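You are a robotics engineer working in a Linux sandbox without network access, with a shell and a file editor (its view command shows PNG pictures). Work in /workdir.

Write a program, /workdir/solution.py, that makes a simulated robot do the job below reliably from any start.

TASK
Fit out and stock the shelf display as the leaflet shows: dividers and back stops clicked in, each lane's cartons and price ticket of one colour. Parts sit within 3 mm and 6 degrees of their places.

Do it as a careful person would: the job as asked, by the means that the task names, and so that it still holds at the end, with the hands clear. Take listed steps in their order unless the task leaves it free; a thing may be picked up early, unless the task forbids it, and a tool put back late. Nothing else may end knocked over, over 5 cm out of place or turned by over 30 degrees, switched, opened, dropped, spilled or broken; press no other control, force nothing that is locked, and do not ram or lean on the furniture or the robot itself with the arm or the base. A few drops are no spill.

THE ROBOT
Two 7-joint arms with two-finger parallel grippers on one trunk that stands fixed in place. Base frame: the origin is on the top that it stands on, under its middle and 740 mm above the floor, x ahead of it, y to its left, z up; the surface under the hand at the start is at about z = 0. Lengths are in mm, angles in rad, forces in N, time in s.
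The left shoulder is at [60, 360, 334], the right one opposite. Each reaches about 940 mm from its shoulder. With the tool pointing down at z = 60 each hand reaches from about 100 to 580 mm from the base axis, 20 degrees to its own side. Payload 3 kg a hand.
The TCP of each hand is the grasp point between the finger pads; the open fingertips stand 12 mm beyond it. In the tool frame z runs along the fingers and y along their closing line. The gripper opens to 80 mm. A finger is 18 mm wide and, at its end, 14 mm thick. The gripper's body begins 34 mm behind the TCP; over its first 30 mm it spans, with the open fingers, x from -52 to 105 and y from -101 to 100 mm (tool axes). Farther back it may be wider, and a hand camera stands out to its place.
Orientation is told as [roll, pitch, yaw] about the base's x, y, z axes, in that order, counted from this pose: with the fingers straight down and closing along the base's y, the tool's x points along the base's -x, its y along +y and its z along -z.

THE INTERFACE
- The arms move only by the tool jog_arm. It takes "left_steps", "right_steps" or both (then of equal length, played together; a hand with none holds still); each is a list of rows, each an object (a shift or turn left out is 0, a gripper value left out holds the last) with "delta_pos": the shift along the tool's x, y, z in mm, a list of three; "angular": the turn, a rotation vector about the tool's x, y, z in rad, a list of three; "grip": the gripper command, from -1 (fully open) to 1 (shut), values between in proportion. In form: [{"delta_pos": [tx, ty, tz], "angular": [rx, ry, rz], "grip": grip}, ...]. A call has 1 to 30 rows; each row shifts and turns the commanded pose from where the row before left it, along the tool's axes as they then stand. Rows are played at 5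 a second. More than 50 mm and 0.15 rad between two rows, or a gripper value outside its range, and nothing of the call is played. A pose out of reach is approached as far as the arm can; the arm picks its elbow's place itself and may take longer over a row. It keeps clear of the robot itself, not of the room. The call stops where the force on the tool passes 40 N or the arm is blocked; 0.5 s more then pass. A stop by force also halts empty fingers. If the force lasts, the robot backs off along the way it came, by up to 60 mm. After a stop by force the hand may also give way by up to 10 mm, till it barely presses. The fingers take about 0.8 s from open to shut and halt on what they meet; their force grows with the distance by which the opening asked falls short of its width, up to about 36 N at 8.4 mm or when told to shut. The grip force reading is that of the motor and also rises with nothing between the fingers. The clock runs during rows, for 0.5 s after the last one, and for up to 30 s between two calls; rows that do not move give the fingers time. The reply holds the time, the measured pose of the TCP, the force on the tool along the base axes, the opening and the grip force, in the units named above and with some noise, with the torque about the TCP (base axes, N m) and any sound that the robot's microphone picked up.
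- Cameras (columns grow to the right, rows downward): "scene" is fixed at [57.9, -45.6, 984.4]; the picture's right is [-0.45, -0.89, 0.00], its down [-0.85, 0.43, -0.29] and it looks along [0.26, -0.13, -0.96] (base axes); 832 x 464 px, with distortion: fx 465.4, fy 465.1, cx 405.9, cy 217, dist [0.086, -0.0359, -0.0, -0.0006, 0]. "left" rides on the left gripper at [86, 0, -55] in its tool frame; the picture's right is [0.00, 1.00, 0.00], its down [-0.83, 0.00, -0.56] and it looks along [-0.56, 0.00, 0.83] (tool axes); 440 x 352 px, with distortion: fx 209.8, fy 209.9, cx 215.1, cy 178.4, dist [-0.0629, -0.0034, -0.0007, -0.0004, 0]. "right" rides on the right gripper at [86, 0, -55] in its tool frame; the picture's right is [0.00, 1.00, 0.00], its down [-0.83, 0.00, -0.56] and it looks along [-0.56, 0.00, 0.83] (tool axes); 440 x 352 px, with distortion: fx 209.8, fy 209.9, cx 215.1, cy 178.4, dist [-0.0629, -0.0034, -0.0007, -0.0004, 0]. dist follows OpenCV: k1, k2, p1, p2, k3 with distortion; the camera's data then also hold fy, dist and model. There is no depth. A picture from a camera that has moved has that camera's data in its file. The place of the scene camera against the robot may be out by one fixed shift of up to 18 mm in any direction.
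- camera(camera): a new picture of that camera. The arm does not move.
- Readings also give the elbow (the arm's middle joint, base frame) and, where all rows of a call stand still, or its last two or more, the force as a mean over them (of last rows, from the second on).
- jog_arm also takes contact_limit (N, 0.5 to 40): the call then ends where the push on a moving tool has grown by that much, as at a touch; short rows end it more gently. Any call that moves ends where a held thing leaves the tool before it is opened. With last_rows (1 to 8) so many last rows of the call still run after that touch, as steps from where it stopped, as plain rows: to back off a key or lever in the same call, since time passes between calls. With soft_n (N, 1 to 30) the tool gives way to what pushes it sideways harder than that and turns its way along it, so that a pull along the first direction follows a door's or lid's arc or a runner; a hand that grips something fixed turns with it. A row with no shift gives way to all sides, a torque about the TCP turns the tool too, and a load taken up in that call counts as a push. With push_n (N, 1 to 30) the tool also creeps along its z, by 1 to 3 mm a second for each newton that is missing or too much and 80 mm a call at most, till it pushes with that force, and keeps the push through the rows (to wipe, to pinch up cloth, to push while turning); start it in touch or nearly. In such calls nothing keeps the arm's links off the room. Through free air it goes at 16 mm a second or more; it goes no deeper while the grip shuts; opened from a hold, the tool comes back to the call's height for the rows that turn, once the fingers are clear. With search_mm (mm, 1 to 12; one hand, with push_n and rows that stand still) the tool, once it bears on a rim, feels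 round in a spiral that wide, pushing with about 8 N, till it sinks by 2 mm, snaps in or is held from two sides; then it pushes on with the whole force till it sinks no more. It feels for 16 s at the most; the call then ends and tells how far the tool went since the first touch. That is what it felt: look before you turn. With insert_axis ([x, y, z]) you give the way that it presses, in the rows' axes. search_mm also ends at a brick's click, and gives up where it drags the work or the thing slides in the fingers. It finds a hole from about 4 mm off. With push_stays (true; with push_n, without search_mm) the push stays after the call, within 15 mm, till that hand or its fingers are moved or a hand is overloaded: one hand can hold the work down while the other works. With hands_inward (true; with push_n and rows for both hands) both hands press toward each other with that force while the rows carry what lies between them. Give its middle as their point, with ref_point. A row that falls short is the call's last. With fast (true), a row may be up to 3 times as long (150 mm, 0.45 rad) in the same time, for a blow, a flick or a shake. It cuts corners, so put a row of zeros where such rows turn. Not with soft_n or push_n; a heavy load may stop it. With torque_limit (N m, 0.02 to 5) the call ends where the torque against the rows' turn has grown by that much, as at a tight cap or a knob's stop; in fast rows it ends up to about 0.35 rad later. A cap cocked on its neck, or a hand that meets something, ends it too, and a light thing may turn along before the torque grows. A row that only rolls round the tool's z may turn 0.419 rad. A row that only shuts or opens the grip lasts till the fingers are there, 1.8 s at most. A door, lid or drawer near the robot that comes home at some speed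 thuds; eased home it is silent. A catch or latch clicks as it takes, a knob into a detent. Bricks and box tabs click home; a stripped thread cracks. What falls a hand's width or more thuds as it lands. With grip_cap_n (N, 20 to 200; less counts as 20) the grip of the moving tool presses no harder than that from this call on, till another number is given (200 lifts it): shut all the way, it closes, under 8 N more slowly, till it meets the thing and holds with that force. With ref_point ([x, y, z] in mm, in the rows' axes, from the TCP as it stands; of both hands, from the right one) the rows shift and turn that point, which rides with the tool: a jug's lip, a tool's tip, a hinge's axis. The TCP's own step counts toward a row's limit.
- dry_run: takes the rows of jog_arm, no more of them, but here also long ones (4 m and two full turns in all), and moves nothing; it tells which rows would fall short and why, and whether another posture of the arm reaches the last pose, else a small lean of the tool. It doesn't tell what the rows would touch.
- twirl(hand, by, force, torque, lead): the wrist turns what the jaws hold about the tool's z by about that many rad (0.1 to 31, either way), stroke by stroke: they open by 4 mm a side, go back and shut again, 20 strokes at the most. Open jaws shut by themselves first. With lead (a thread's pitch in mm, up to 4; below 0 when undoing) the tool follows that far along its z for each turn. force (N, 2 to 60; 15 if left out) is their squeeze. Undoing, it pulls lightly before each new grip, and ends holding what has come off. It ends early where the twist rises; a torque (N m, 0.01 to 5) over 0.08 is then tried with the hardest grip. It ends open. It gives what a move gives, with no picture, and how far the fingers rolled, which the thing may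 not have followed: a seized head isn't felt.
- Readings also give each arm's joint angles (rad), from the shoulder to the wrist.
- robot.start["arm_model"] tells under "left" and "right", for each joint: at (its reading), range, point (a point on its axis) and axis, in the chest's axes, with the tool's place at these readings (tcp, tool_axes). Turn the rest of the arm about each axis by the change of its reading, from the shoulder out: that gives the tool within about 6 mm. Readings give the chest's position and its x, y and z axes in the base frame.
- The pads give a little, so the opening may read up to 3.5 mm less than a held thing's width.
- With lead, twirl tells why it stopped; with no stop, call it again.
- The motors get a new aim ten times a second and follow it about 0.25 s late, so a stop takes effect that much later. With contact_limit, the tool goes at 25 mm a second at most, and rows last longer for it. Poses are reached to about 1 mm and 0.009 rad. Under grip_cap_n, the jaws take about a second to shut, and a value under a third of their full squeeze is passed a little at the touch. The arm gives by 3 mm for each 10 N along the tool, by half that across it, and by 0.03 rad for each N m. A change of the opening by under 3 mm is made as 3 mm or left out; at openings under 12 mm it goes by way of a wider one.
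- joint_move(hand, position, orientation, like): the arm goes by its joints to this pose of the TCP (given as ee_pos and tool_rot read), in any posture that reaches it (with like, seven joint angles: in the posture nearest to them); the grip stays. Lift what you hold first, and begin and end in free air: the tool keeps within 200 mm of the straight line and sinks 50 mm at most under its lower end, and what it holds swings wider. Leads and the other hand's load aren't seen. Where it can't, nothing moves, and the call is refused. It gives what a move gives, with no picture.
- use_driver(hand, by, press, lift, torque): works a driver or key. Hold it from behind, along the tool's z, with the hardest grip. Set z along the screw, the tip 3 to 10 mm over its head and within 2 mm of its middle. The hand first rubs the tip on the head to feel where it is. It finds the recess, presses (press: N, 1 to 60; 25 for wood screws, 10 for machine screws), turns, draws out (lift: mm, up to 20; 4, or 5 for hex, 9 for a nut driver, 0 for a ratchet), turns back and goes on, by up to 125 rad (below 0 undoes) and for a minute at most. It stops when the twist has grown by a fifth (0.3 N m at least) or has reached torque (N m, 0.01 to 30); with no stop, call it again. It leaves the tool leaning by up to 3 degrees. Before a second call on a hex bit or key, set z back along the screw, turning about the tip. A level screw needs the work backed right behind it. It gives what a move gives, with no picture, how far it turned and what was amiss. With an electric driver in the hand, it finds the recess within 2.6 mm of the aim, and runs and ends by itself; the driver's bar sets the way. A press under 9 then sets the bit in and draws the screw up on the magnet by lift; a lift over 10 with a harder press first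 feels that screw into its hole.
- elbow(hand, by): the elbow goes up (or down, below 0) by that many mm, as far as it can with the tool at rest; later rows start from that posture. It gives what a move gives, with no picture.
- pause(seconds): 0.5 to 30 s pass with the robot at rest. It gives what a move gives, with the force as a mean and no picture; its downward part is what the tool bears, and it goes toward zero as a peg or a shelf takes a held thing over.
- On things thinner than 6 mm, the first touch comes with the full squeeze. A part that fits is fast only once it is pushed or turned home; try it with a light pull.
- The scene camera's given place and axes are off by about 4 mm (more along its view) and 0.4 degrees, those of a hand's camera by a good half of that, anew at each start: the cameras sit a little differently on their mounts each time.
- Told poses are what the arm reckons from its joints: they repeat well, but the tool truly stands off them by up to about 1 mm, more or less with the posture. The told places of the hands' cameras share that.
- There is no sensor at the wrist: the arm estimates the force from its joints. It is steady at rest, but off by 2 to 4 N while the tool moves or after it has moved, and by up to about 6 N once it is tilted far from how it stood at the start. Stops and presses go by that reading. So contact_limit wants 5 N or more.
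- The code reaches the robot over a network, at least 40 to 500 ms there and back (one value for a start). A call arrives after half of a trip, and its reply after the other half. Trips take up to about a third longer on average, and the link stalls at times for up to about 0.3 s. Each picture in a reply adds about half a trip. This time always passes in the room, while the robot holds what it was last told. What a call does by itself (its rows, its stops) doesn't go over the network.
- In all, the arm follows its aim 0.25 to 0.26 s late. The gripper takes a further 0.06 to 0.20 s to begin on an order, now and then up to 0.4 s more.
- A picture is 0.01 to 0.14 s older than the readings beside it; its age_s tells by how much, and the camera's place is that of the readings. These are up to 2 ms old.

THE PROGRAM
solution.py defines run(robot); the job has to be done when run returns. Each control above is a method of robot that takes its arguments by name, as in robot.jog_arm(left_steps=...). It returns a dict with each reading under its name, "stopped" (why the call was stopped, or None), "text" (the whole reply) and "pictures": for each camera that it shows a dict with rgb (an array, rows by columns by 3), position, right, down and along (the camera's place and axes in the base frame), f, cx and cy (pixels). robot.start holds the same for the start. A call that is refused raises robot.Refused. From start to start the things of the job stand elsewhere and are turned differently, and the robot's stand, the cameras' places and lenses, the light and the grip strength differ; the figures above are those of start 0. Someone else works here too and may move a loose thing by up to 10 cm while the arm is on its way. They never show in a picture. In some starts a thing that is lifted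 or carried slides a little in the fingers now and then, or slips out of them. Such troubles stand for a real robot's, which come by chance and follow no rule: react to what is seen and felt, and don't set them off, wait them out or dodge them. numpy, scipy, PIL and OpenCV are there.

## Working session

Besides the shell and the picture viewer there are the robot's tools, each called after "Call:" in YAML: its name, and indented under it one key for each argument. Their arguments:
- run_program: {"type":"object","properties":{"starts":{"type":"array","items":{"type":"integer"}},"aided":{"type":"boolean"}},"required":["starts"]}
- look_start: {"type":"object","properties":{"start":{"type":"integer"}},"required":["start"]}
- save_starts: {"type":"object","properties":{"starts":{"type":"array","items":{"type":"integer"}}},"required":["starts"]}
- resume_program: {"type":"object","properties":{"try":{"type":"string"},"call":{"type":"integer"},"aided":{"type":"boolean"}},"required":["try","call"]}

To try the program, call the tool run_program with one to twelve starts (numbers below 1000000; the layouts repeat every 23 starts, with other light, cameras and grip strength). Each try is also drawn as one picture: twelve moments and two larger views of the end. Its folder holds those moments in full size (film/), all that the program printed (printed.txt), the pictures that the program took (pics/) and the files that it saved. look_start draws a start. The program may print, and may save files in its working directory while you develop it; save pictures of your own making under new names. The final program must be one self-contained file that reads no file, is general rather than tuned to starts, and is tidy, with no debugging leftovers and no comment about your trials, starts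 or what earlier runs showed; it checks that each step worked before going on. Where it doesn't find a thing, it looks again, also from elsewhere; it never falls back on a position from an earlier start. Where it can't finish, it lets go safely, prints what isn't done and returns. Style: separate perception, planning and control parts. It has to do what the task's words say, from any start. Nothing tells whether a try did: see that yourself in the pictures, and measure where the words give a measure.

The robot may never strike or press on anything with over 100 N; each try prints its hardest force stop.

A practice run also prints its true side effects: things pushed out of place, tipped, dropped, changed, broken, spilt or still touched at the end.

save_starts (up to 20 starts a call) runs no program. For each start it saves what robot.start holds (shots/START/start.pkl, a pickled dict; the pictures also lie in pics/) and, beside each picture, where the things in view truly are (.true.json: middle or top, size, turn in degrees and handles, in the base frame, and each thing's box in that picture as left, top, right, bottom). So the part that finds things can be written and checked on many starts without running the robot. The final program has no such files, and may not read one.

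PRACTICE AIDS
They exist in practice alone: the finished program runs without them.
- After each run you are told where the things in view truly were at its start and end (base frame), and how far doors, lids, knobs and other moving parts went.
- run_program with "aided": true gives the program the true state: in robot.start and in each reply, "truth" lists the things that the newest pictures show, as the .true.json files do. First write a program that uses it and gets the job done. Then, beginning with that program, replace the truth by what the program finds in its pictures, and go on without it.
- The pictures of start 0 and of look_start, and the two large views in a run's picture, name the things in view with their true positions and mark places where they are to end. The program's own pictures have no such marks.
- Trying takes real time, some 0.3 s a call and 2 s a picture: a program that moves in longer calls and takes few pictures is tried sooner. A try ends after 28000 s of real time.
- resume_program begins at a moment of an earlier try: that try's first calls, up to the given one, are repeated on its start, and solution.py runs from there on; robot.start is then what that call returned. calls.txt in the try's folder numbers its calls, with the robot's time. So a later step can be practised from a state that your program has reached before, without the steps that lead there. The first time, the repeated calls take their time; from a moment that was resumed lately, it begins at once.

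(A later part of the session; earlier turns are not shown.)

View /tmp/v.png

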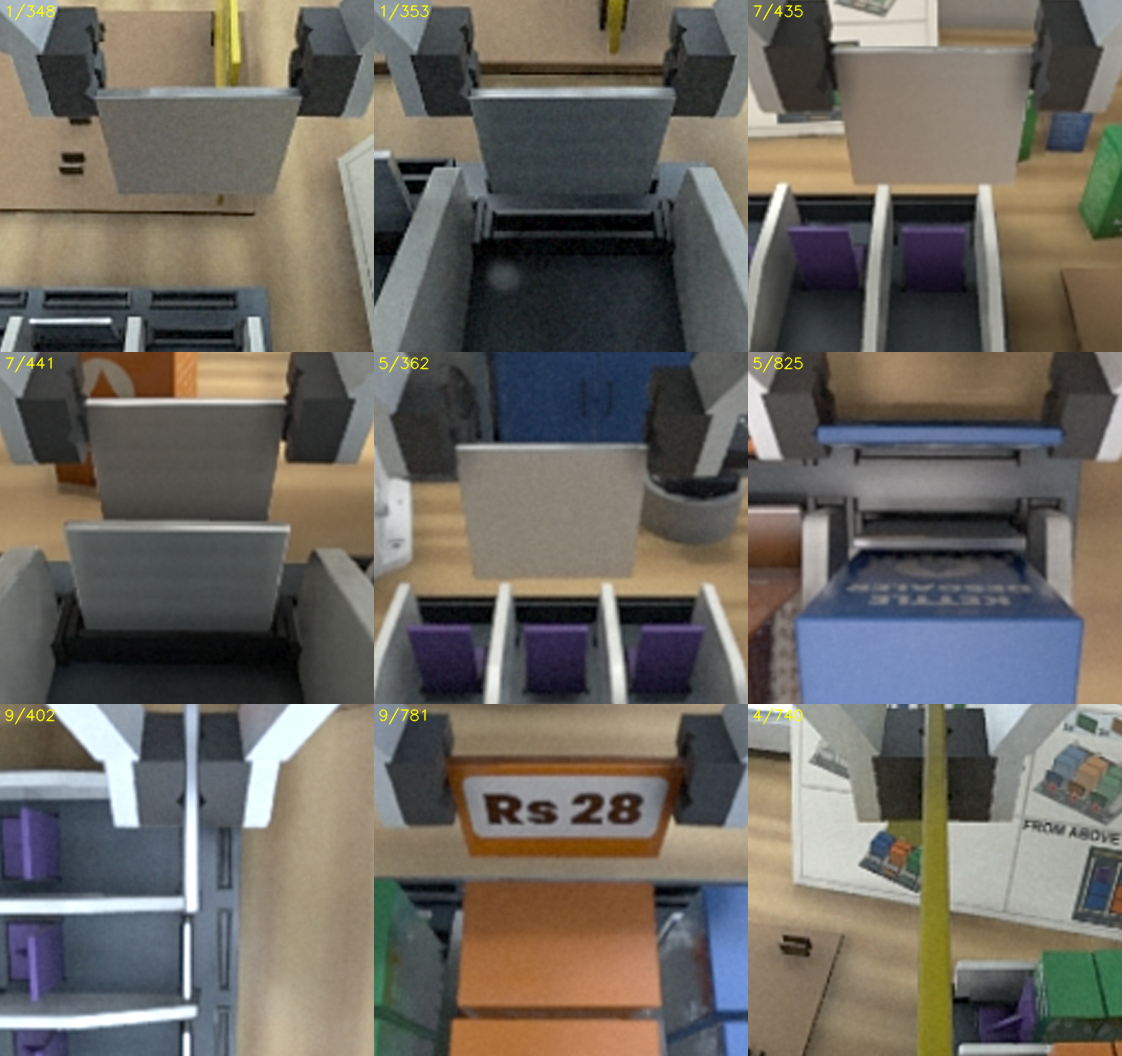

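```bash
cd /workdir; sed -n 1,322p src/c_edges.py
```

```text
# =============================================================================
# PERCEPTION: pictures, and fitting edge models to them
# =============================================================================

# Cues say how the inside of an edge differs from its outside, as weights on log R, G, B.
CUE = {"dark": (-0.33, -0.34, -0.33), "light": (0.33, 0.34, 0.33), "grey": (-1.0, 0.0, 1.0), "white": (-0.3, 0.3, 0.9),
       "purple": (0.5, -1.5, 1.0), "blue": (-1.0, 0.0, 1.0), "green": (-1.0, 1.4, -0.4),
       "orange": (1.5, -1.0, -0.5), "yellow": (0.2, 0.8, -1.0)}
PROFILE_STEP = 0.5
PALM_SLOPE = 0.71  # in a hand's picture the palm begins this many focal lengths below the centre


class Edges:
    """Points on a model's edges, with the normals of the two faces that meet there.

    An edge is looked for where it is the model's outline; a crease also where it borders a face that looks up."""

    FIELDS = ("point", "along", "first", "second", "cue", "crease")

    def __init__(self, point, along, first, second, cue, crease):
        self.point, self.along, self.first, self.second = point, along, first, second
        self.cue, self.crease = cue, crease

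    @staticmethod
    def line(a, b, first, second, cue, step=2.5, crease=False, inset=1.0):
        a, b = np.array(a, float), np.array(b, float)
        length = np.linalg.norm(b - a)
        count = max(1, int(round(length / step)))
        share = (inset + (np.arange(count) + 0.5) / count * (length - 2 * inset)) / length
        same = [np.tile(np.asarray(v, float), (count, 1)) for v in (unit(b - a), unit(first), unit(second), CUE[cue])]
        return Edges(a + share[:, None] * (b - a), *same, np.full(count, crease))

    @staticmethod
    def prism(profile, half_width, cue, step=2.5):
        """A counter-clockwise (y, z) profile drawn out along x."""
        profile = np.array(profile, float)
        sides = np.roll(profile, -1, 0) - profile
        normals = unit(np.stack([0 * sides[:, 0], sides[:, 1], -sides[:, 0]], 1))
        lines = []
        for k, (corner, side, normal) in enumerate(zip(profile, sides, normals)):
            found = [([x, *corner], [x, *(corner + side)], normal, x * X) for x in (-half_width, half_width)]
            if normals[k - 1] @ normal < 0.9 and np.cross(normals[k - 1], normal)[0] > 0:
                found.append(([-half_width, *corner], [half_width, *corner], normal, normals[k - 1]))
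            lines += [Edges.line(*entry, cue, step, crease=True) for entry in found]
        return Edges.joined(lines)

    @staticmethod
    def joined(sets):
        sets = list(sets)
        return Edges(*(np.concatenate([getattr(s, key) for s in sets]) for key in Edges.FIELDS))

    def __len__(self):
        return len(self.point)

    def __add__(self, other):
        return Edges.joined([self, other])

    def __getitem__(self, which):
        return Edges(*(getattr(self, key)[which] for key in Edges.FIELDS))

    def at(self, where):
        turn = where[:3, :3].T
        return Edges(apply(where, self.point), self.along @ turn, self.first @ turn, self.second @ turn,
                     self.cue, self.crease)


def ramp(value, low, high):
    return np.clip((value - low) / (high - low), 0, 1)


# How well a pixel fits each colour: u = log(R/G), v = log(B/G), light is measured against the bench's.
WOOD = np.array([0.19, -0.30])
COLOURS = {
    "wood": lambda u, v, light: ramp(np.hypot(u - WOOD[0], v - WOOD[1]), 0.2, 0.12),
    "blue": lambda u, v, light: ramp(v + 0.3 * u, 0.08, 0.22) * ramp(u + 0.25 * v, 0.14, 0.04),
    "purple": lambda u, v, light: ramp(v + u, 0.25, 0.45) * ramp(u, -0.02, 0.08) * ramp(v, 0.05, 0.2),
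    "green": lambda u, v, light: ramp(u, 0.1, -0.12) * ramp(v, -0.1, -0.22) * ramp(v + u, -0.85, -0.7) ** (u > -0.2),
    "yellow": lambda u, v, light: ramp(v, -0.65, -0.95) * ramp(u, -0.2, -0.05) * ramp(u, 0.36, 0.26),
    "orange": lambda u, v, light: ramp(u, 0.28, 0.39) * ramp(v, -0.28, -0.4),
    "grey": lambda u, v, light: ramp(np.hypot(u + 0.06, v - 0.06), 0.3, 0.2),
    "white": lambda u, v, light: ramp(np.hypot(u, v), 0.22, 0.12) * ramp(light, 0.6, 0.95),
}


class View:
    """A hand camera's picture, with the camera's pose and how the robot stood."""

    def __init__(self, picture, hand=None, opening=FULL_OPENING, joints=None):
        self.rgb = np.ascontiguousarray(picture["rgb"])
        self.smooth = cv2.GaussianBlur(self.rgb.astype(np.float32), (0, 0), 0.6)
        left, _, right = np.linalg.svd(np.array([picture["right"], picture["down"], picture["along"]], float).T)
        self.camera = pose(picture["position"], left @ right)
        self.focal = np.array([picture["f"], picture.get("fy", picture["f"])], float)
        self.centre = np.array([picture["cx"], picture["cy"]], float)
        self.lens = np.array(picture.get("dist", np.zeros(5)), float)
        self.hand, self.opening, self.joints, self.tool = hand, opening, joints, None
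        self.depth = np.full(self.rgb.shape[:2], np.inf, np.float32)
        self._tints, self._shares, self._votes = None, {}, {}

    @property
    def eye(self):
        return self.camera[:3, 3]

    def pixels(self, points):
        """Where points appear; those behind the camera or far outside its field land outside the picture."""
        local = (np.asarray(points, float) - self.eye) @ self.camera[:3, :3]
        flat = local[..., :2] / np.maximum(local[..., 2:], 1.0)
        x, y = flat[..., 0], flat[..., 1]
        r2 = np.minimum(x * x + y * y, 2.2)
        k1, k2, p1, p2, k3 = self.lens
        tangential = np.stack([2 * p1 * x * y + p2 * (r2 + 2 * x * x), p1 * (r2 + 2 * y * y) + 2 * p2 * x * y], -1)
        radial = 1 + k1 * r2 + k2 * r2 ** 2 + k3 * r2 ** 3
        return (flat * radial[..., None] + tangential * (r2 < 2.2)[..., None]) * self.focal + self.centre

    def at_height(self, pixels, z):
        """The points at height z that the pixels show."""
        pixels = np.asarray(pixels, float)
        flat = cv2.undistortPointsIter(((pixels - self.centre) / self.focal).reshape(-1, 1, 2), np.eye(3), self.lens,
                                       None, None, (cv2.TERM_CRITERIA_COUNT, 20, 0)).reshape(pixels.shape)
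        rays = np.concatenate([flat, np.ones(flat.shape[:-1] + (1,))], -1) @ self.camera[:3, :3].T
        return self.eye + rays * (z - self.eye[2]) / np.minimum(rays[..., 2:], -1e-3)

    def paint(self, image, outline, value=1.0, origin=(0, 0)):
        """Fills the convex hull of some points in an image whose first pixel is the picture's `origin`."""
        corners = np.clip(self.pixels(outline) - origin, -3000, 3000)
        hull = cv2.convexHull(np.round(corners * 8).astype(np.int32))
        cv2.fillConvexPoly(image, hull, float(value), cv2.LINE_8, 3)

    def mount_at(self, mount):
        """Sets the camera on its tool, and notes how far it sees before the robot is in its way."""
        self.camera = self.tool @ mount
        shapes = list(finger_boxes(self.opening).grown(0.7).at(self.tool).corners())
        circle = rot_z(np.arange(12) * np.pi / 6)[:, :, 0]
        for hand in HANDS:
            beyond = SPHERE_LINK < (HAND_LINK - 1 if hand == self.hand else HAND_LINK + 1)
            for middle, radius in zip(sphere_places(hand, self.joints[hand])[beyond], SPHERES[beyond, 3]):
                across = np.linalg.svd((middle - self.eye)[None])[2][[1, 2, 0]]
                shapes.append(middle + 1.1 * radius * circle @ across)
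        self.depth[:] = np.inf
        for distance, shape in sorted(((np.linalg.norm(s.mean(0) - self.eye), s) for s in shapes), key=lambda e: -e[0]):
            if ((shape - self.eye) @ self.camera[:3, 2]).min() > 5:
                self.paint(self.depth, shape, distance)
        self.depth[int(self.centre[1] + PALM_SLOPE * self.focal[1]):] = 0

    def without(self, boxes):
        """The same view with these boxes blanked out."""
        blanked = copy.copy(self)
        blanked.depth = self.depth.copy()
        for outline in boxes.corners():
            if ((outline - self.eye) @ self.camera[:3, 2]).min() > 5:
                self.paint(blanked.depth, outline, 0.0)
        return blanked

    def shows(self, points, others=None, border=3):
        """Which points lie in the picture, hidden neither by the robot nor by the other boxes."""
        pixels = self.pixels(points)
        seen = ((pixels > border) & (pixels < np.array(self.rgb.shape[1::-1]) - 1 - border)).all(-1)
        seen &= (points - self.eye) @ self.camera[:3, 2] > 15
        column, row = np.round(pixels[seen]).astype(int).T
        seen[seen] = np.linalg.norm(points[seen] - self.eye, axis=-1) < self.depth[row, column]
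        if others is not None:
            seen[seen] = ~others.blocks(self.eye, points[seen])
        return seen

    def share(self, colour):
        """For each pixel how well it fits a colour, once the picture is balanced on the bench's wood."""
        if self._tints is None:
            log = np.log(self.smooth + 6)
            tint, light = log[..., ::2] - log[..., 1:2], self.smooth[..., 1]
            some, wood = tint[::3, ::3], WOOD
            for _ in range(3):
                near = np.linalg.norm(some - wood, axis=-1) < 0.15
                wood = (some[near].sum(0) + 300 * WOOD) / (near.sum() + 300)
            tint = tint + (WOOD - wood).astype(np.float32)
            self._tints = tint[..., 0], tint[..., 1], light / np.median(np.append(light[::3, ::3][near], 90))
        if colour not in self._shares:
            self._shares[colour] = COLOURS[colour](*self._tints).astype(np.float32)
        return self._shares[colour]

    def votes(self, colour):
        """For each pixel: 1 for the colour and for print within it, -1 for the bench, little for the rest."""
        if colour not in self._votes:
            share, wood = cv2.morphologyEx(self.share(colour), cv2.MORPH_CLOSE, np.ones((5, 5))), self.share("wood")
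            outlines, _ = cv2.findContours((share > 0.5).astype(np.uint8), cv2.RETR_EXTERNAL, cv2.CHAIN_APPROX_SIMPLE)
            share = np.maximum(share, cv2.drawContours(np.zeros_like(share), outlines, -1, 1.0, -1) * (1 - wood))
            self._votes[colour] = share - (1 - share) * (0.25 + 0.75 * wood)
        return self._votes[colour] * np.isinf(self.depth)

    def share_at(self, colour, points):
        return sampled(self.share(colour), self.pixels(points))


def sampled(image, pixels, how=cv2.INTER_LINEAR):
    grid = np.asarray(pixels, np.float32).reshape(-1, pixels.shape[-2], 2)
    found = cv2.remap(image, grid[..., 0], grid[..., 1], how, borderMode=cv2.BORDER_REPLICATE)
    return found.reshape(pixels.shape[:-1] + image.shape[2:])


class Traces:
    """How strongly a picture shows an edge across each visible point of a model, at each offset in pixels."""

    def __init__(self, view, edges, others=None, reach=6.0):
        to_eye = unit(view.eye - edges.point)
        facing = np.stack([(edges.first * to_eye).sum(1), (edges.second * to_eye).sum(1)], 1)
        outline = (facing.max(1) > 0.03) & (facing.min(1) < 0)
        upward = np.stack([edges.first[:, 2], edges.second[:, 2]], 1)
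        crease = edges.crease & (facing.min(1) >= 0) & (upward.max(1) > 0.45)
        self.index = np.nonzero(outline | crease)[0]
        self.index = self.index[view.shows(edges.point[self.index], others)]
        edges, crease = edges[self.index], crease[self.index]
        first_shown = np.where(crease, upward[self.index].argmax(1), facing[self.index].argmax(1))[:, None] == 0
        self.view, self.point = view, edges.point
        self.offsets = np.arange(-reach, reach + 1e-6, PROFILE_STEP)
        self.pixel = view.pixels(edges.point)
        along = unit(view.pixels(edges.point + 0.3 * edges.along) - self.pixel)
        self.across = along[:, ::-1] * [1, -1]
        if not len(edges):
            self.strength = self.slope = np.zeros((0, len(self.offsets)))
            return
        shown = np.where(first_shown, edges.first, edges.second)
        other = np.where(first_shown, edges.second, edges.first)
        inward = unit(shown * (shown * other).sum(1, keepdims=True) - other)
        side = ((view.pixels(edges.point + 0.3 * inward) - self.pixel) * self.across).sum(1)
        self.across *= np.where(side > 0, -1.0, 1.0)[:, None]

        wide = np.arange(-reach - 1.5, reach + 1.5 + 1e-6, PROFILE_STEP)
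        line = self.pixel[:, None] + wide[None, :, None] * self.across[:, None]
        profile = sum(sampled(view.smooth, line + k * along[:, None], cv2.INTER_CUBIC) for k in (-1.2, 0, 1.2)) / 3
        self.slope = np.linalg.norm(profile[:, 4:-2] - profile[:, 2:-4], axis=-1)
        contrast = self.slope / (np.linalg.norm(profile[:, 3:-3], axis=-1) + 40)
        log = np.log(np.maximum(profile, 0) + 12)
        agrees = ((log[:, :-6] - log[:, 6:]) * edges.cue[:, None]).sum(-1)
        same_hue = crease & (np.abs(edges.cue.sum(1)) < 0.1)
        gate = np.clip(agrees / 0.14, 0.5 * same_hue[:, None], 1)
        self.strength = gate * contrast ** 2 / (contrast ** 2 + 0.05 ** 2)

    def __len__(self):
        return len(self.index)

    def nearest(self, spread):
        """Offset and strength of the best edge near each point."""
        slope, rows = self.slope, np.arange(len(self))
        peak = np.zeros(slope.shape, bool)
        peak[:, 1:-1] = (slope[:, 1:-1] >= slope[:, :-2]) & (slope[:, 1:-1] > slope[:, 2:])
        merit = peak * self.strength * np.sqrt(slope) * np.exp(-0.5 * (self.offsets / spread) ** 2)
        k = np.clip(merit.argmax(1), 1, slope.shape[1] - 2)
        low, middle, high = slope[rows, k - 1], slope[rows, k], slope[rows, k + 1]
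        nudge = np.clip(0.5 * (low - high) / np.minimum(low - 2 * middle + high, -1e-6), -0.5, 0.5)
        return self.offsets[k] + nudge * PROFILE_STEP, self.strength[rows, k] * peak[rows, k]

    def merit(self, offsets):
        """The summed strength for each row of offsets."""
        blurred = cv2.GaussianBlur(self.strength, (7, 1), 1.5) if len(self) else self.strength
        column = np.clip(np.round((offsets - self.offsets[0]) / PROFILE_STEP).astype(int) + 1, 0, len(self.offsets) + 1)
        return np.pad(blurred, ((0, 0), (1, 1)))[np.arange(len(self)), column].sum(-1)

    def matched(self, tolerance=1.0):
        offset, strength = self.nearest(tolerance)
        return strength * np.exp(-0.5 * (offset / tolerance) ** 2)

    def sensitivity(self, pivot):
        """Pixels across the edge for each mm of shift and each rad of turn about the pivot: shape (points, 6)."""
        shift = np.stack([((self.view.pixels(self.point + 0.1 * axis) - self.pixel) * self.across).sum(1) / 0.1
                          for axis in np.eye(3)], 1)
        return np.hstack([shift, np.cross(self.point - pivot, shift)])


def robust_weights(offset, strength, spread):
    return strength / (1 + (offset / (0.6 * spread)) ** 2) ** 2


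def moved(where, change, pivot=None):
    """The pose after a shift and a turn (six numbers, base axes) about a pivot."""
    pivot = where[:3, 3] if pivot is None else pivot
    return pose(pivot + change[:3]) @ pose(turn=rot_of(change[3:])) @ pose(-pivot) @ where


FLAT_MOVES = np.eye(6)[[0, 1, 5]]
LEVEL_MOVES = np.eye(6)[[0, 1, 5, 2]]
ALL_MOVES = np.eye(6)[[0, 1, 5, 2, 3, 4]]


@dataclass
class Fit:
    """A fitted pose, the share of the model's edges that the pictures bear out, and how many were in view."""
    pose: np.ndarray
    match: float
    seen: int


def fit(edges, body, guess, views, doubt, moves=FLAT_MOVES, others=Boxes(), pivot=None):
    """Moves a model till its edges lie on the pictures'; `doubt` is how far the guess may be off along each move."""
    doubt, amount = np.array(doubt, float), np.zeros(len(moves))
    pivot = apply(guess, edges.point.mean(0)) if pivot is None else pivot
    views = [view for view in views if view.shows(apply(guess, edges.point[::7])).any()]

    def traced(reach):
        where = moved(guess, amount @ moves, pivot)
        placed, blocking = edges.at(where), others + body.at(where)
        for view in views:
            traces = Traces(view, placed, blocking, reach(view))
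            yield traces, traces.sensitivity(pivot + (amount @ moves)[:3]) @ moves.T

    if not views:
        return Fit(guess, 0.0, 0)
    found = list(traced(lambda view: np.ceil(3 + 1.5 * doubt[0] * view.focal[0] / np.linalg.norm(pivot - view.eye))))
    slopes = np.vstack([slope for _, slope in found] + [np.zeros(len(moves))])
    steps = np.clip(np.ceil(doubt * np.percentile(np.abs(slopes), 80, axis=0) / 1.5), 1, 9).astype(int)
    trials = grid_of(*[np.linspace(-1, 1, 2 * n + 1) if k < 3 else [0.0] for k, n in enumerate(steps)])
    merit = sum(traces.merit((trials * doubt) @ slope.T) for traces, slope in found)
    amount = trials[(merit * (1 - 0.06 * (trials ** 2).sum(1))).argmax()] * doubt
    for spread in (2.5, 1.8, 1.2, 1.0):
        square, pull = np.diag(4 / doubt ** 2), -4 * amount / doubt ** 2
        for traces, slope in traced(lambda view: 5):
            offset, strength = traces.nearest(spread)
            weight = robust_weights(offset, strength, spread)
            square, pull = square + slope.T @ (slope * weight[:, None]), pull + slope.T @ (weight * offset)
        amount += np.linalg.solve(square, pull)
    matched = np.concatenate([traces.matched() for traces, _ in traced(lambda view: 3)])
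    return Fit(moved(guess, amount @ moves, pivot), matched.sum() / max(len(matched), 10), len(matched))
```

```bash
cd /workdir; W=150 dev/tx.sh 22 4 719 752 'locate6' | grep -v take | cut -c1-140; echo; W=150 dev/tx.sh 22 4 792 830 'locate6' | grep -E 'base|ins|locate4'| cut -c1-120;  W=150 dev/tx.sh 22 2 893 921 'locate6' | grep -E 'base|ins|locate' | cut -c1-140
cat > /tmp/a.py <<'E'
exec(open('dev/load.py').read())
import re,collections
c=collections.Counter()
for d in range(10):
    for n,k,a,r in log((22,d)):
        if 'search_mm' in a: 
            t=[l for l in r['text'].split('\n') if not re.match(r'(t:|left_|right_|chest|hardest|stops so|head pan)',l)]
            c[re.sub(r'[\d.]+','#',str(r['stopped'])+' | '+' '.join(t))[:300]]+=1
for k,v in c.most_common(): print(v,k)
E
python3 /tmp/a.py
```

```text
 719 1355.0 base [0.3 0.1 -0.3 0 0 -0.2] m0.59 n1622
 719 1355.0 CHANGED green carton [432.4 -367.1 7 -167.3 0.] | true [-0.4 -0.9 0.] dyaw 0 tilt 0/0
 719 1355.0 CARRY header [446.1 -39.5 8 -85.7 0.] -> [338.2 -260.5 7 13.2 0.] seat cost 1.1
 leave left c0.4 w4 o18.0 tip[0 0 106.] lean0 n2 h140 q[0.8 0.5 0.4 1.6 -0.2 1.1 1.5]
 726 1369.8 locate5 header [446.1 -39.5] [0.2 0 0 0 0 -0.1] m0.90 n82 t1.0 v1 | true [-0.2 -0.3 0.5] dyaw -0 tilt 0/0
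 726 1369.8 locate5 header [446.1 -39.5] [0.2 0 0 0 0 -0.1] m0.90 n82 t1.0 v1 | true [-0.2 -0.3 0.5] dyaw -0 tilt 0/0
 728 1377.0 locate3 header [446.2 -39.7] [-0.2 -0.3 0 0 0 -0.] m0.85 n79 t1.0 v1 | true [0.2 -0.5 0.5] dyaw -0 tilt 0/0
 728 1377.0 locate3 header [446.2 -39.7] [-0.1 -0.2 0 0 0 0.] m0.86 n161 t1.0 v2 | true [0 -0.4 0.5] dyaw -0 tilt 0/0
 733 1383.1 shut 4.0 43.1 [0.9 1 1.6] 
 740 1396.1 held [0.1 0.2 0.1 0 -0.1 -0.] [0.79, 0.78, 0.75, 0.63] | true [2.2 0.3 -0.2] dyaw -0 tilt 0/0
 740 1396.1 base [-0.6 -2.8 -0 0 0 -0.4] m0.47 n240
 740 1396.1 SETBACK the header needs another way down
 740 1396.1 RELEAVE [338.9 -263.2 7 12.8 0.] left c0.4 w4 o18.0 tip[1 -0 106.] lean0 n2 h140 q[0.8 0.5 0.4 1.5 -0.2 1.2 1.5]
 742 1397.5 held [0.1 0 0 0 -0 -0.1] [0.78, 0.8, 0.79, 0.63] | true [1.4 0.1 -0.1] dyaw -0 tilt 0/0
 742 1397.5 base [0.1 -0.9 -0 0 0 -0.1] m0.44 n236
 744 1404.0 held [0.1 -0 0 -0 -0 0.] [0.82, 0.86, 0.84, 0.65] | true [1.4 0.4 0.5] dyaw 0 tilt 0/0
 744 1404.0 base [0.3 -0.1 -0 0 0 0.2] m0.49 n203
 747 1407.1 ins [-0.6 -0.4 22.4] [0.5 0.1 0.1] 
 748 1408.9 ins [0.1 -0.8 19.8] [0.5 -0.6 0.7] row 5 (left hand): touch ["stopped in row 5 (left hand): the force on the tool changed by as 
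 749 1426.4 ins [-0.9 -1.3 19.5] [0.1 -1 5.9] {'push_n': 8, 'search_mm': 3} 
 750 1443.3 ins [0.9 -2.7 19.1] [2.6 2.7 7.6] {'push_n': 10, 'search_mm': 3} 
 750 1443.3 SETBACK the header did not go home
 752 1448.3 RELEAVE [339.2 -264.2 7 12.9 0.] left c0.4 w4 o18.0 tip[1 -0 106.] lean0 n2 h140 q[0.8 0.5 0.4 1.5 -0.2 1.2 1.5]

 812 1581.8 base [-0.9 0.4 0.1 0 0 0.1] m0.46 n272
 814 1588.4 base [-0.3 -0.1 0 0 0 0.1] m0.54 n196
 817 1591.8 ins [0.2 -0.2 23.1] [-0.6 0.4 1.2] 
 818 1593.5 ins [0.4 -0.6 19.7] [0.2 1.5 2.] row 5 (left hand): touch ["stopped in row 5 (left hand): the force on the t
 819 1602.9 ins [-0.2 3 -0.3] [1.2 -0.1 0.9] {'push_n': 8, 'search_mm': 3} row 10 (left hand): it sank and bears again, 
 823 1606.6 locate4 header [337.4 -264.4] [0.1 2.8 0 0 0 -0.2] m0.91 n79 t1.0 v1 | true [1.2 0.7 0.5] dyaw -0 tilt 0/0
 897 1505.8 locate5 header [386.1 162.1] [0.4 0.2 0 0 0 -0.1] m0.86 n82 t1.0 v1 | true [-0.3 -0.7 0.5] dyaw -0 tilt 0/0
 897 1505.8 locate5 header [386.1 162.1] [0.4 0.2 0 0 0 -0.1] m0.86 n82 t1.0 v1 | true [-0.3 -0.7 0.5] dyaw -0 tilt 0/0
 899 1512.0 locate3 header [386.3 161.7] [-0.2 0.2 0 0 0 -0.1] m0.85 n79 t1.0 v1 | true [-0.4 -0.9 0.5] dyaw 0 tilt 0/0
 899 1512.0 locate3 header [386.3 161.7] [-0 0.1 0 0 0 -0.] m0.84 n161 t1.0 v2 | true [-0.4 -0.7 0.5] dyaw 0 tilt 0/0
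 910 1526.6 base [1.6 -1 -0 0 0 -0.7] m0.48 n293
 912 1532.9 base [-0.2 -2.2 0 0 0 0.2] m0.54 n189
 915 1535.7 ins [0.1 0.1 21.5] [0.5 2 -2.6] 
 916 1537.2 ins [0.7 0.5 19.7] [0.5 -0.4 -1.8] row 5 (left hand): touch 
 917 1554.4 ins [-3 -0.4 19.1] [1.2 -1.8 5.4] {'push_n': 8, 'search_mm': 3} 
 918 1571.2 ins [-3.5 2.2 18.9] [-0.2 2 7.5] {'push_n': 10, 'search_mm': 3} 
5 stopped in row # (left hand): it sank and bears again, or is held from two sides; the commanded pose is now the measured one | left joints allow a turn about the tool's z of: [#, -#] the left tool went since the first touch: [-#, #, -#] stopped in row # (left hand): it sank and bears again, or is he
5 None | left joints allow a turn about the tool's z of: [#, -#] the left tool went since the first touch: [-#, #, -#]
3 stopped in row # (left hand): it sank and bears again, or is held from two sides; the commanded pose is now the measured one | left joints allow a turn about the tool's z of: [#, -#] the left tool went since the first touch: [#, #, -#] stopped in row # (left hand): it sank and bears again, or is hel
2 None | left joints allow a turn about the tool's z of: [#, -#] the left tool went since the first touch: [-#, -#, -#]
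2 None | left joints allow a turn about the tool's z of: [#, -#] the left tool went since the first touch: [#, #, -#]
2 None | left joints allow a turn about the tool's z of: [#, -#] the left tool went since the first touch: [#, -#, -#]
2 stopped in row # (right hand): it sank and bears again, or is held from two sides; the commanded pose is now the measured one | right joints allow a turn about the tool's z of: [#, -#] the right tool went since the first touch: [#, #, -#] stopped in row # (right hand): it sank and bears again, or is
1 stopped in row # (left hand): it sank and bears again, or is held from two sides; the commanded pose is now the measured one | left joints allow a turn about the tool's z of: [#, -#] the left tool went since the first touch: [-#, #, #] stopped in row # (left hand): it sank and bears again, or is hel
1 stopped in row # (right hand): it sank and bears again, or is held from two sides; the commanded pose is now the measured one | right joints allow a turn about the tool's z of: [#, -#] the right tool went since the first touch: [#, -#, -#] heard: snap stopped in row # (right hand): it sank and bears
1 None | left joints allow a turn about the tool's z of: [#, -#] the left tool went since the first touch: [-#, #, #]
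1 stopped in row # (right hand): it sank and bears again, or is held from two sides; the commanded pose is now the measured one | right joints allow a turn about the tool's z of: [#, -#] the right tool went since the first touch: [-#, #, -#] stopped in row # (right hand): it sank and bears again, or i
1 stopped in row # (right hand): it sank and bears again, or is held from two sides; the commanded pose is now the measured one | right joints allow a turn about the tool's z of: [#, -#] the right tool went since the first touch: [-#, -#, -#] stopped in row # (right hand): it sank and bears again, or 
1 stopped in row # (left hand): it sank and bears again, or is held from two sides; the commanded pose is now the measured one | left joints allow a turn about the tool's z of: [#, -#] the left tool went since the first touch: [#, -#, -#] stopped in row # (left hand): it sank and bears again, or is he
1 stopped in row # (left hand): it sank and bears again, or is held from two sides; the commanded pose is now the measured one | left joints allow a turn about the tool's z of: [#, -#] the left tool went since the first touch: [-#, #, -#] heard: snap stopped in row # (left hand): it sank and bears aga
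```

```bash
cd /workdir; cat > /tmp/a.py <<'E'
exec(open('dev/load.py').read())
ims=[]
for d,c0,cs in ((4,719,(740,744)),(2,893,(910,912))):
    R=Run((22,d)); W=R.place(c0); W.parts=[p for p in W.parts if p.kind is not HEADER]
    for c in cs:
        v=R.view(c); others=Boxes.joined(p.boxes() for p in W.parts)
        hb=HEADER.boxes.at(v.tool@inverse(GRASPS[HEADER][0].tool)); v=v.without(hb.grown(1))
        t=Traces(v,BASE_EDGES.at(W.base),others+BASE_BOXES.at(W.base),3)
        print(d,c,[ (dy,round(float(Traces(v,BASE_EDGES.at(W.base@pose((0,dy,0))),others+BASE_BOXES.at(W.base),3).matched().mean()),2)) for dy in (-5,-4,-3,-2,-1,0,1,2,3,4)])
        ims.append(draw(v,[t],sc=2.2,crop=(90,350,0,230),text=f'{d}/{c}',gain=1.8))
save(ims,2)
E
python3 /tmp/a.py
```

```text
4 740 [(-5, 0.45), (-4, 0.43), (-3, 0.43), (-2, 0.44), (-1, 0.4), (0, 0.36), (1, 0.33), (2, 0.3), (3, 0.27), (4, 0.25)]
4 744 [(-5, 0.44), (-4, 0.41), (-3, 0.37), (-2, 0.35), (-1, 0.44), (0, 0.4), (1, 0.3), (2, 0.22), (3, 0.2), (4, 0.16)]
2 910 [(-5, 0.35), (-4, 0.33), (-3, 0.33), (-2, 0.3), (-1, 0.26), (0, 0.32), (1, 0.28), (2, 0.23), (3, 0.2), (4, 0.18)]
2 912 [(-5, 0.24), (-4, 0.29), (-3, 0.35), (-2, 0.23), (-1, 0.16), (0, 0.2), (1, 0.2), (2, 0.16), (3, 0.14), (4, 0.13)]
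```

View /tmp/v.png

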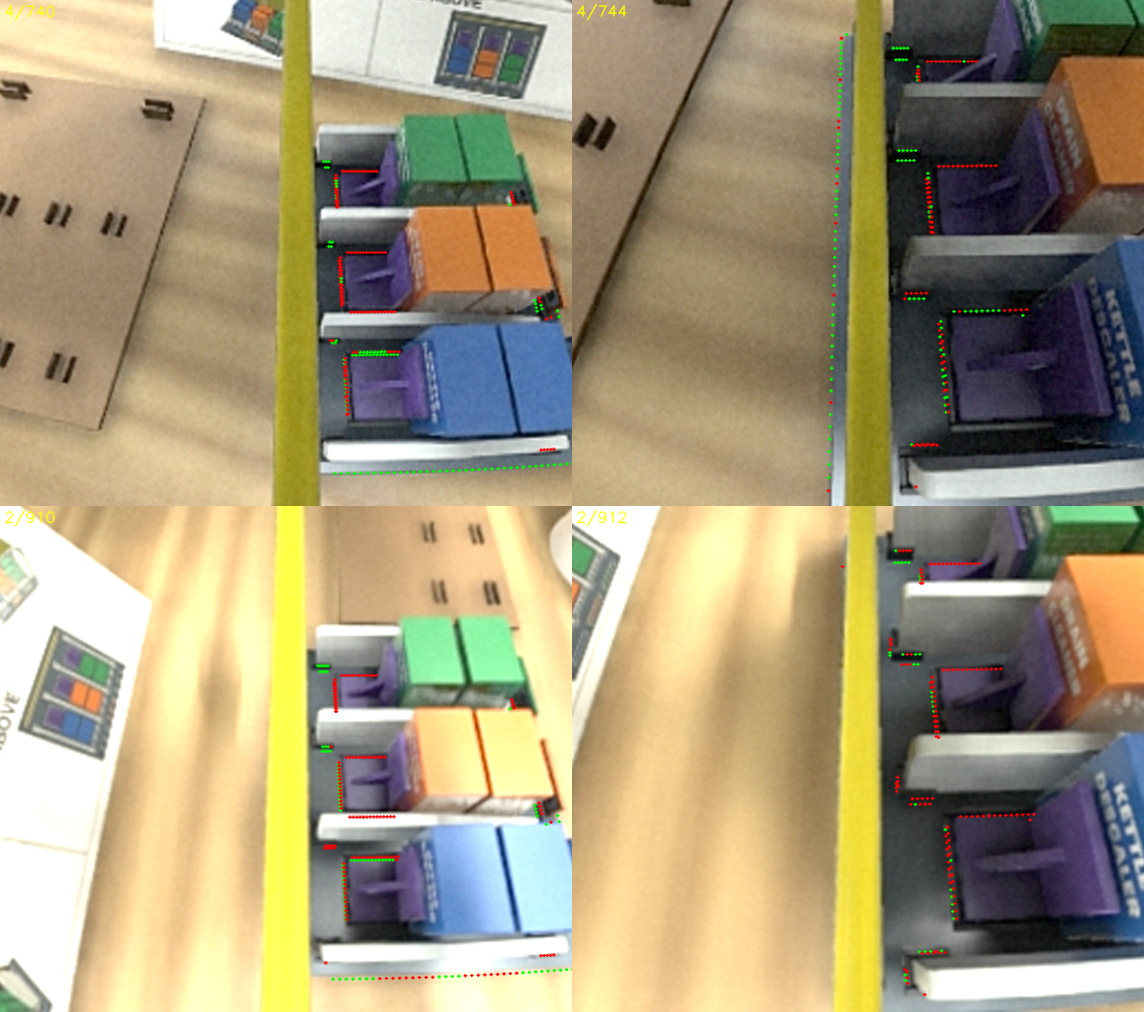

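```bash
cd /workdir; cat > /tmp/a.py <<'E'
exec(open('dev/load.py').read())
import re
ims=[]
for d,c in ((9,660),(4,556),(2,712),(0,470)):
    R=Run((22,d))
    ls=[l for l in R.trace if 'did not go home' in l and 'carton' in l]; n=int(ls[0].split()[0]); c=max(x for x in R.by if x<n)
    v=R.view(c); W=R.place(c); print(d,n,c,[l.strip()[:70] for l in R.trace[:R.trace.index(ls[0])] if 'leave' in l or 'RELEAVE' in l][-1])
    for t in v.truth:
        if 'carton' in t['name']: print('   ',t['name'][:8],apply(inverse(W.base),t['centre']).round(1),t['yaw']-np.degrees(yaw_of(W.base)).round(),t['tilt'])
    print('   tool',P(inverse(W.base)@v.tool))
    ims.append(draw(v,sc=1.5,crop=(40,400,60,320),text=f'{d}/{c}'))
save(ims,2)
E
python3 /tmp/a.py
```

```text
9 656 649 leave right c3.1 w50 o53.2 tip[ 0.  0. 71.] lean15 n2 h140 q[-1.1 -1.1
    descaler [-65.1 -39.3  47. ] 1.0 0
    descaler [-66.4  -2.3  47. ] 180.0 0
    drain cl [  2.9 -39.7  47. ] 0.0 0
    drain cl [-1.4 -2.7 47. ] 180.0 0
    cistern  [ 66.9 -38.1 133. ] 0.0 0
    cistern  [66.6 -3.1 47. ] 180.0 0
   tool [ 66.  -36.1 176.2 -90.  165.1]
4 558 551 leave right c1.3 w50 o53.2 tip[ 0.  0. 67.] lean0 n2 h140 q[ 0.  -0.4 
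    descaler [-66.9 -37.4  47. ] -179.0 0
    descaler [-66.7  -1.5  47. ] -179.0 0
    drain cl [ 0.  -1.8 47. ] -180.0 0
    drain cl [  2.7 -38.4  47. ] 0.0 0
    cistern  [66.5 -3.1 47. ] -180.0 0
    cistern  [ 65.1 -39.7 133. ] -180.0 0
   tool [ 66.  -39.5 172.8  90.2 179.8]
2 708 701 leave left c0.8 w50 o53.2 tip[ 0.  0. 67.] lean8 n2 h140 q[ 0.5  0.3  
    descaler [-65.6 -39.4  47. ] 180.0 0
    descaler [-65.8  -2.4  47. ] 180.0 0
    drain cl [  3.4 -39.   47. ] 0.0 0
    drain cl [-0.8 -2.  47. ] 180.0 0
    cistern  [ 66.4 -39.7 134. ] 179.0 0
    cistern  [66.2 -1.7 47. ] 0.0 0
   tool [ 65.4 -39.  173.3  89.8 171.9]
0 1011 1007 1003 1803.7   RELEAVE [ 189.3 -177.2    7.  -175.9    0. ] right c3.7 
    descaler [-66.1  -3.4  47. ] 0.0 0
    descaler [-66.4 -39.5  47. ] 180.0 0
    drain cl [-0.8 -1.6 47. ] 0.0 0
    drain cl [  2.7 -39.9  47. ] 180.0 0
    cistern  [ 65.5   1.1 134. ] 181.0 1
    cistern  [ 65.9 -39.   47. ] 180.0 0
   tool [ 66.2  -9.9 173.8  90.4 164.3]
```

View /tmp/v.png

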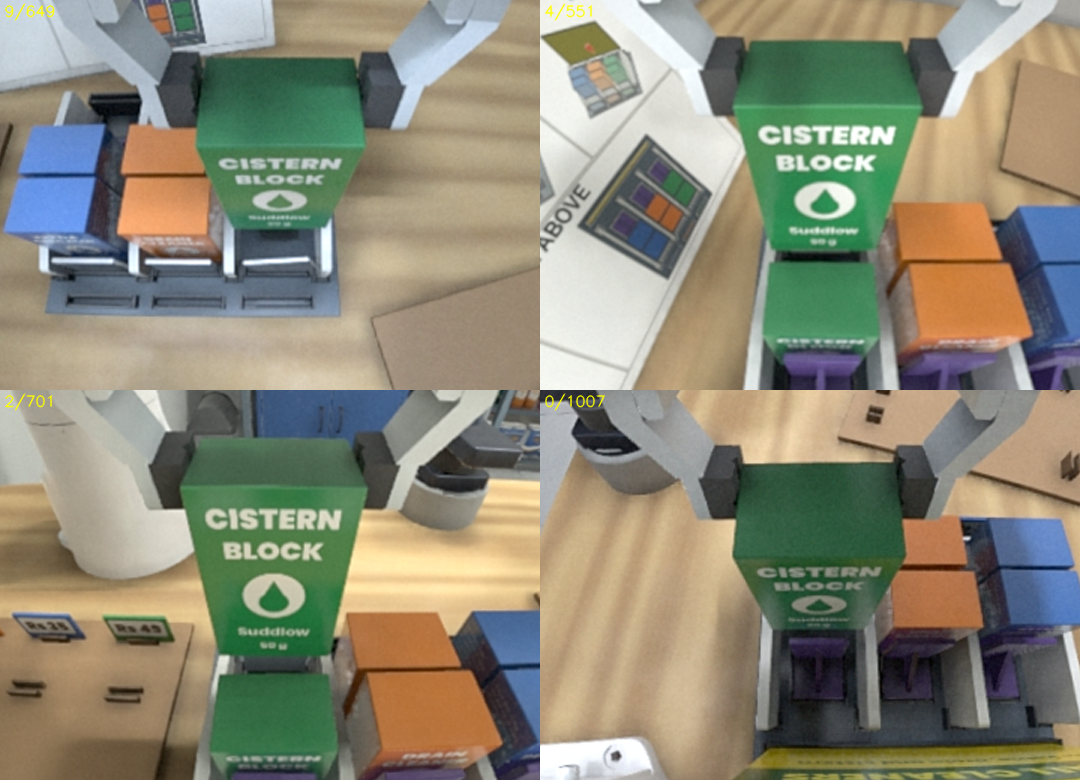

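```bash
cd /workdir; cat > /tmp/a.py <<'E'
exec(open('dev/load.py').read())
import re
for d in (2,3,4,7,9):
    R=Run((22,d)); L={n:(k,a,r) for n,k,a,r in log((22,d))}
    starts=[(int(l.split()[0]),l,R.trace[i+2]) for i,l in enumerate(R.trace) if 'CARRY' in l and 'carton' in l and 'seat' in l]
    for n0,l,lv in starts[:6]:
        chk=[int(x.split()[0]) for x in R.trace if 'locate4' in x and 'carton' in x and int(x.split()[0])>n0+15]
        if not chk: continue
        c=chk[0]; v=R.view(c); W=R.place(n0)
        rel=[n for n in range(c-6,c) if n in L and any('grip' in s for h in HANDS for s in L[n][1].get(h+'_steps',[]))]
        if not rel: continue
        k,a,r=L[rel[-1]]; h=v.hand
        print(d,c,l.split()[3],' '.join(lv.split()[3:5]),re.search(r'tip\[.*?\] lean\d+',lv)[0].replace(' ',''),'gap',L[rel[-1]-1][2][h+'_finger_gap'],r[h+'_finger_gap'],'tool',apply(inverse(W.base),r[h+'_ee_pos'])[:2].round(1),' '.join(str((apply(inverse(W.base),t['centre'])[:2]).round(1)) for t in sorted([t for t in v.truth if 'carton' in t['name'] and np.abs(apply(inverse(W.base),t['centre'])[:2]).max()<80],key=lambda t:tuple(np.round(apply(inverse(W.base),t['centre'])[1::-1]/30)))[:3]))
E
python3 /tmp/a.py | sed 's/  */ /g; s/\[ /[/g'
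```

```text
2 461 orange w50 o64.0 tip[0.0.54.]lean0 gap 48.8 64.0 tool [-0.5 -2.5] [-0.8 -2.2]
2 496 blue w34 o48.0 tip[0.0.62.]lean0 gap 33.3 48.2 tool [-66.1 -2.4] [-65.8 -2.1] [-0.8 -1.7]
2 537 green w34 o48.0 tip[0.0.62.]lean0 gap 33.3 48.2 tool [67.3 -1.6] [-65.8 -2. ] [-0.8 -1.6] [66.2 -1.3]
2 601 orange w50 o64.0 tip[0.0.54.]lean0 gap 48.8 64.0 tool [-0.2 -39.3] [-0.4 -39.2] [-66.6 -2.5] [-1.6 -2.2]
2 676 blue w50 o53.2 tip[0.0.71.]lean15 gap 48.8 53.8 tool [-65.6 -37.1] [-65.5 -39.3] [3.5 -38.9] [-65.7 -2.3]
2 676 blue w50 o53.2 tip[0.0.67.]lean8 gap 48.8 53.8 tool [-64.8 -37.9] [-64.7 -40.1] [4.3 -39.9] [-64.8 -3.1]
3 525 orange w50 o64.0 tip[0.0.54.]lean0 gap 49.2 64.2 tool [-0.1 -1.1] [-0.2 -1.4]
3 525 orange w50 o64.0 tip[0.0.54.]lean0 gap 49.2 64.2 tool [0.7 -0.7] [0.6 -1. ]
3 562 blue w34 o48.0 tip[0.0.62.]lean0 gap 33.1 48.3 tool [-64.1 -3.6] [-65.4 -2.8] [0.8 -2.9]
3 600 green w34 o48.0 tip[0.0.62.]lean0 gap 33.4 48.3 tool [65.1 -2.1] [-66.4 -2.4] [-0.3 -2.3] [64.9 -2.5]
3 642 orange w50 o64.0 tip[0.0.71.]lean30 gap 49.0 63.9 tool [-0.1 -35.7] [-0.1 -41.5] [-65.6 -2.8] [0.6 -2.9]
3 676 blue w50 o53.2 tip[0.0.67.]lean0 gap 49.0 55.0 tool [-67.8 -37.9] [-67.2 -37.6] [0.8 -37.2] [-66. 0.1]
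4 385 orange w50 o64.0 tip[0.0.54.]lean15 gap 49.0 64.0 tool [-0.1 -6.6] [-0.2 -2.8]
4 425 blue w34 o48.0 tip[0.0.62.]lean15 gap 33.2 48.2 tool [-63.6 -2.3] [-67.7 -2.8] [-0.7 -2. ]
4 462 green w34 o48.0 tip[0.0.62.]lean0 gap 33.2 48.2 tool [66.1 -4. ] [-67.7 -3.8] [-0.7 -3. ] [65.8 -4.2]
4 496 orange w50 o64.0 tip[0.0.54.]lean8 gap 49.0 64.0 tool [0. -42.8] [-1.1 -39.8] [-67.7 -3.8] [-0.8 -2.9]
4 529 blue w50 o53.2 tip[0.0.67.]lean8 gap 48.5 53.5 tool [-66.7 -38. ] [-67.2 -37.7] [2.4 -38.5] [-67.1 -1.8]
4 578 green w50 o53.2 tip[0.0.67.]lean0 gap 48.5 53.5 tool [66.9 -38.5] [-66.9 -37.4] [-0.4 -38.7] [66.3 -39. ]
7 564 orange w50 o64.0 tip[0.0.54.]lean8 gap 49.3 64.3 tool [0.2 -3.5] [0.1 -1.1]
7 602 blue w34 o48.0 tip[0.0.62.]lean0 gap 33.3 48.3 tool [-65.7 -1.1] [-66.1 -1.6] [-0.1 -1.6]
7 643 green w34 o48.0 tip[0.0.62.]lean0 gap 33.0 47.9 tool [66.4 -2.8] [-66.8 -2.4] [-0.8 -2.3] [66.2 -3.2]
7 735 orange w50 o64.0 tip[0.0.54.]lean0 gap 49.3 64.3 tool [0.9 -39.5] [0.6 -39.9] [-66.4 -2. ] [-0.4 -1.9]
7 774 blue w50 o53.2 tip[0.0.67.]lean0 gap 49.0 53.0 tool [-65.9 -40. ] [-66.4 -39.5] [2.6 -40.4] [-66.5 -2.5]
7 811 green w50 o53.2 tip[0.0.67.]lean0 gap 49.0 53.0 tool [65.7 -39.3] [-66.7 -38.4] [-2.7 -39.4] [66.3 -39.4]
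9 470 orange w50 o64.0 tip[0.0.54.]lean8 gap 49.0 64.2 tool [-1.8 -2.2] [-1.6 -2.6]
9 511 blue w34 o48.0 tip[0.0.62.]lean0 gap 33.1 48.3 tool [-68.7 -2.5] [-65.7 -1.3] [-0.7 -1.9]
9 548 green w34 o48.0 tip[0.0.62.]lean15 gap 33.4 48.3 tool [69.5 -2.6] [-65.4 -1.2] [-0.3 -1.8] [67.7 -2.4]
9 587 orange w50 o64.0 tip[0.0.54.]lean15 gap 49.0 64.2 tool [-1.5 -37.6] [-0.9 -39.4] [-66.2 -2. ] [-1.2 -2.4]
9 626 blue w50 o53.2 tip[0.0.71.]lean15 gap 48.8 53.6 tool [-65.6 -35.4] [-64.6 -38.4] [3.4 -38.8] [-66. -1.4]
9 714 green w50 o53.2 tip[0.0.71.]lean15 gap 48.8 63.7 tool [431. 10.] [-65.1 -39.3] [2.9 -39.7] [-66.4 -2.3]
```

```bash
cd /workdir; python3 dev/jumps.py 22 2>&1 | cut -c1-150 | head -20; for d in 0 1 2 3 4 5 6 7 8 9; do grep -h SURPRISE runs/022_start$d/trace.txt | awk -v d=$d '{printf "%s/%s", d,$1; $1=$2=$3=""; gsub(/\.0/,""); gsub(/ /,""); printf "%s  ", $0} END{print ""}'; done; python3 dev/tr.py 22 0 | cut -c1-90 | sed -n '/carton/p'
```

```text
022_start0 
022_start1 front fence@581 [417. -98.  26.] from [417. -89.  20.] [blue carton]
022_start2 
022_start3 
022_start4 lane divider@833 [ 454. -323.   32.] from [ 389. -338.   32.] [header]
022_start5 display base@43 [ 238. -142.   14.] from [ 219. -160.   14.] [front slots]; front fence@622 [ 284. -143.   14.] from [ 288. -145.   15.] [o
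022_start6 lane divider@482 [ 305. -173.   32.] from [ 305. -107.   32.] [orange carton]
022_start7 
022_start8 display base@42 [ 337. -231.   14.] from [ 305. -240.   14.] [stop's seat]; lane divider@174 [ 336. -198.   32.] from [ 335. -132.   32.] [
022_start9 display base@49 [ 339. -340.   14.] from [ 305. -340.   14.] [stop's seat]
0/207[[399,-242,30]]  0/231[[399,-241,30]]  0/292[[5,-22,30]]  0/319[[-5,-1,30]]  0/703[[19,-20,30]]  0/717[[12,-13,30]]  
1/639[[497,-3,30]]  1/663[[498,-2,30]]  

3/363[[389,-220,30]]  3/386[[388,-220,30]]  3/471[[43,-3,30]]  
4/609[[360,-349,30]]  4/625[[360,-349,30]]  
5/689[[427,94,30]]  5/707[[443,94,30]]  5/879[[364,-210,30]]  

7/414[[151,-157,30]]  
8/325[[521,-227,30]]  

267 orange carton (200,-559) >(160,-17) rest c4.1 r rw50<45 g49.1 **thing has moved
592 orange carton (427,-224) >(255,-169) c1.0 l lw50<0 g49.1 V0.1,1.2,0,0,0,-0.6m0.63
626 blue carton (420,-501) >(321,-165) c3.1 r rw34<0 g33.3 T-0.7,-0.5,0.3 V0.1,0.1,0,0,0,-
662 green carton (467,-310) >(189,-174) c2.0 l lw34<0 g33.3 V-0,0.7,0,0,0,-0.5m0.68
699 orange carton (158,-17) >(253,-133) c2.3 l lw50<0 **thing has moved
712 orange carton (159,-17) >(253,-133) c2.4 l lw50<8 **thing has moved
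725 orange carton (159,-17) >(253,-134) c1.8 l lw50<8 g49.1 V-0.7,-3.7,0,0,0,-1m0.40 **ora
771 blue carton (534,-321) >(318,-128) c3.8 r rw50<0 g48.9 T0.6,-0.1,-0 V0.6,0.8,0,0,0,0.4
804 green carton (189,-174) >(186,-137) c1.8 l lw34<0 g33.3 V-0,0.4,0,0,0,0.2m0.66
983 green carton (453,-392) >(189,-174) c5.3 r rw50<15 g48.6 **green carton needs another 
   1003 re T0.4,0.5,57.2 **green carton did not go home
   1013 re T-0.1,0.1,57.1 **green carton did not go home
   1024 re T0,-1.2,57 **green carton did not go home
1052 green carton (445,-197) >(190,-177) c3.5 l lw50<15 g48.4 T-0,-0.8,57.9 **green carton
```

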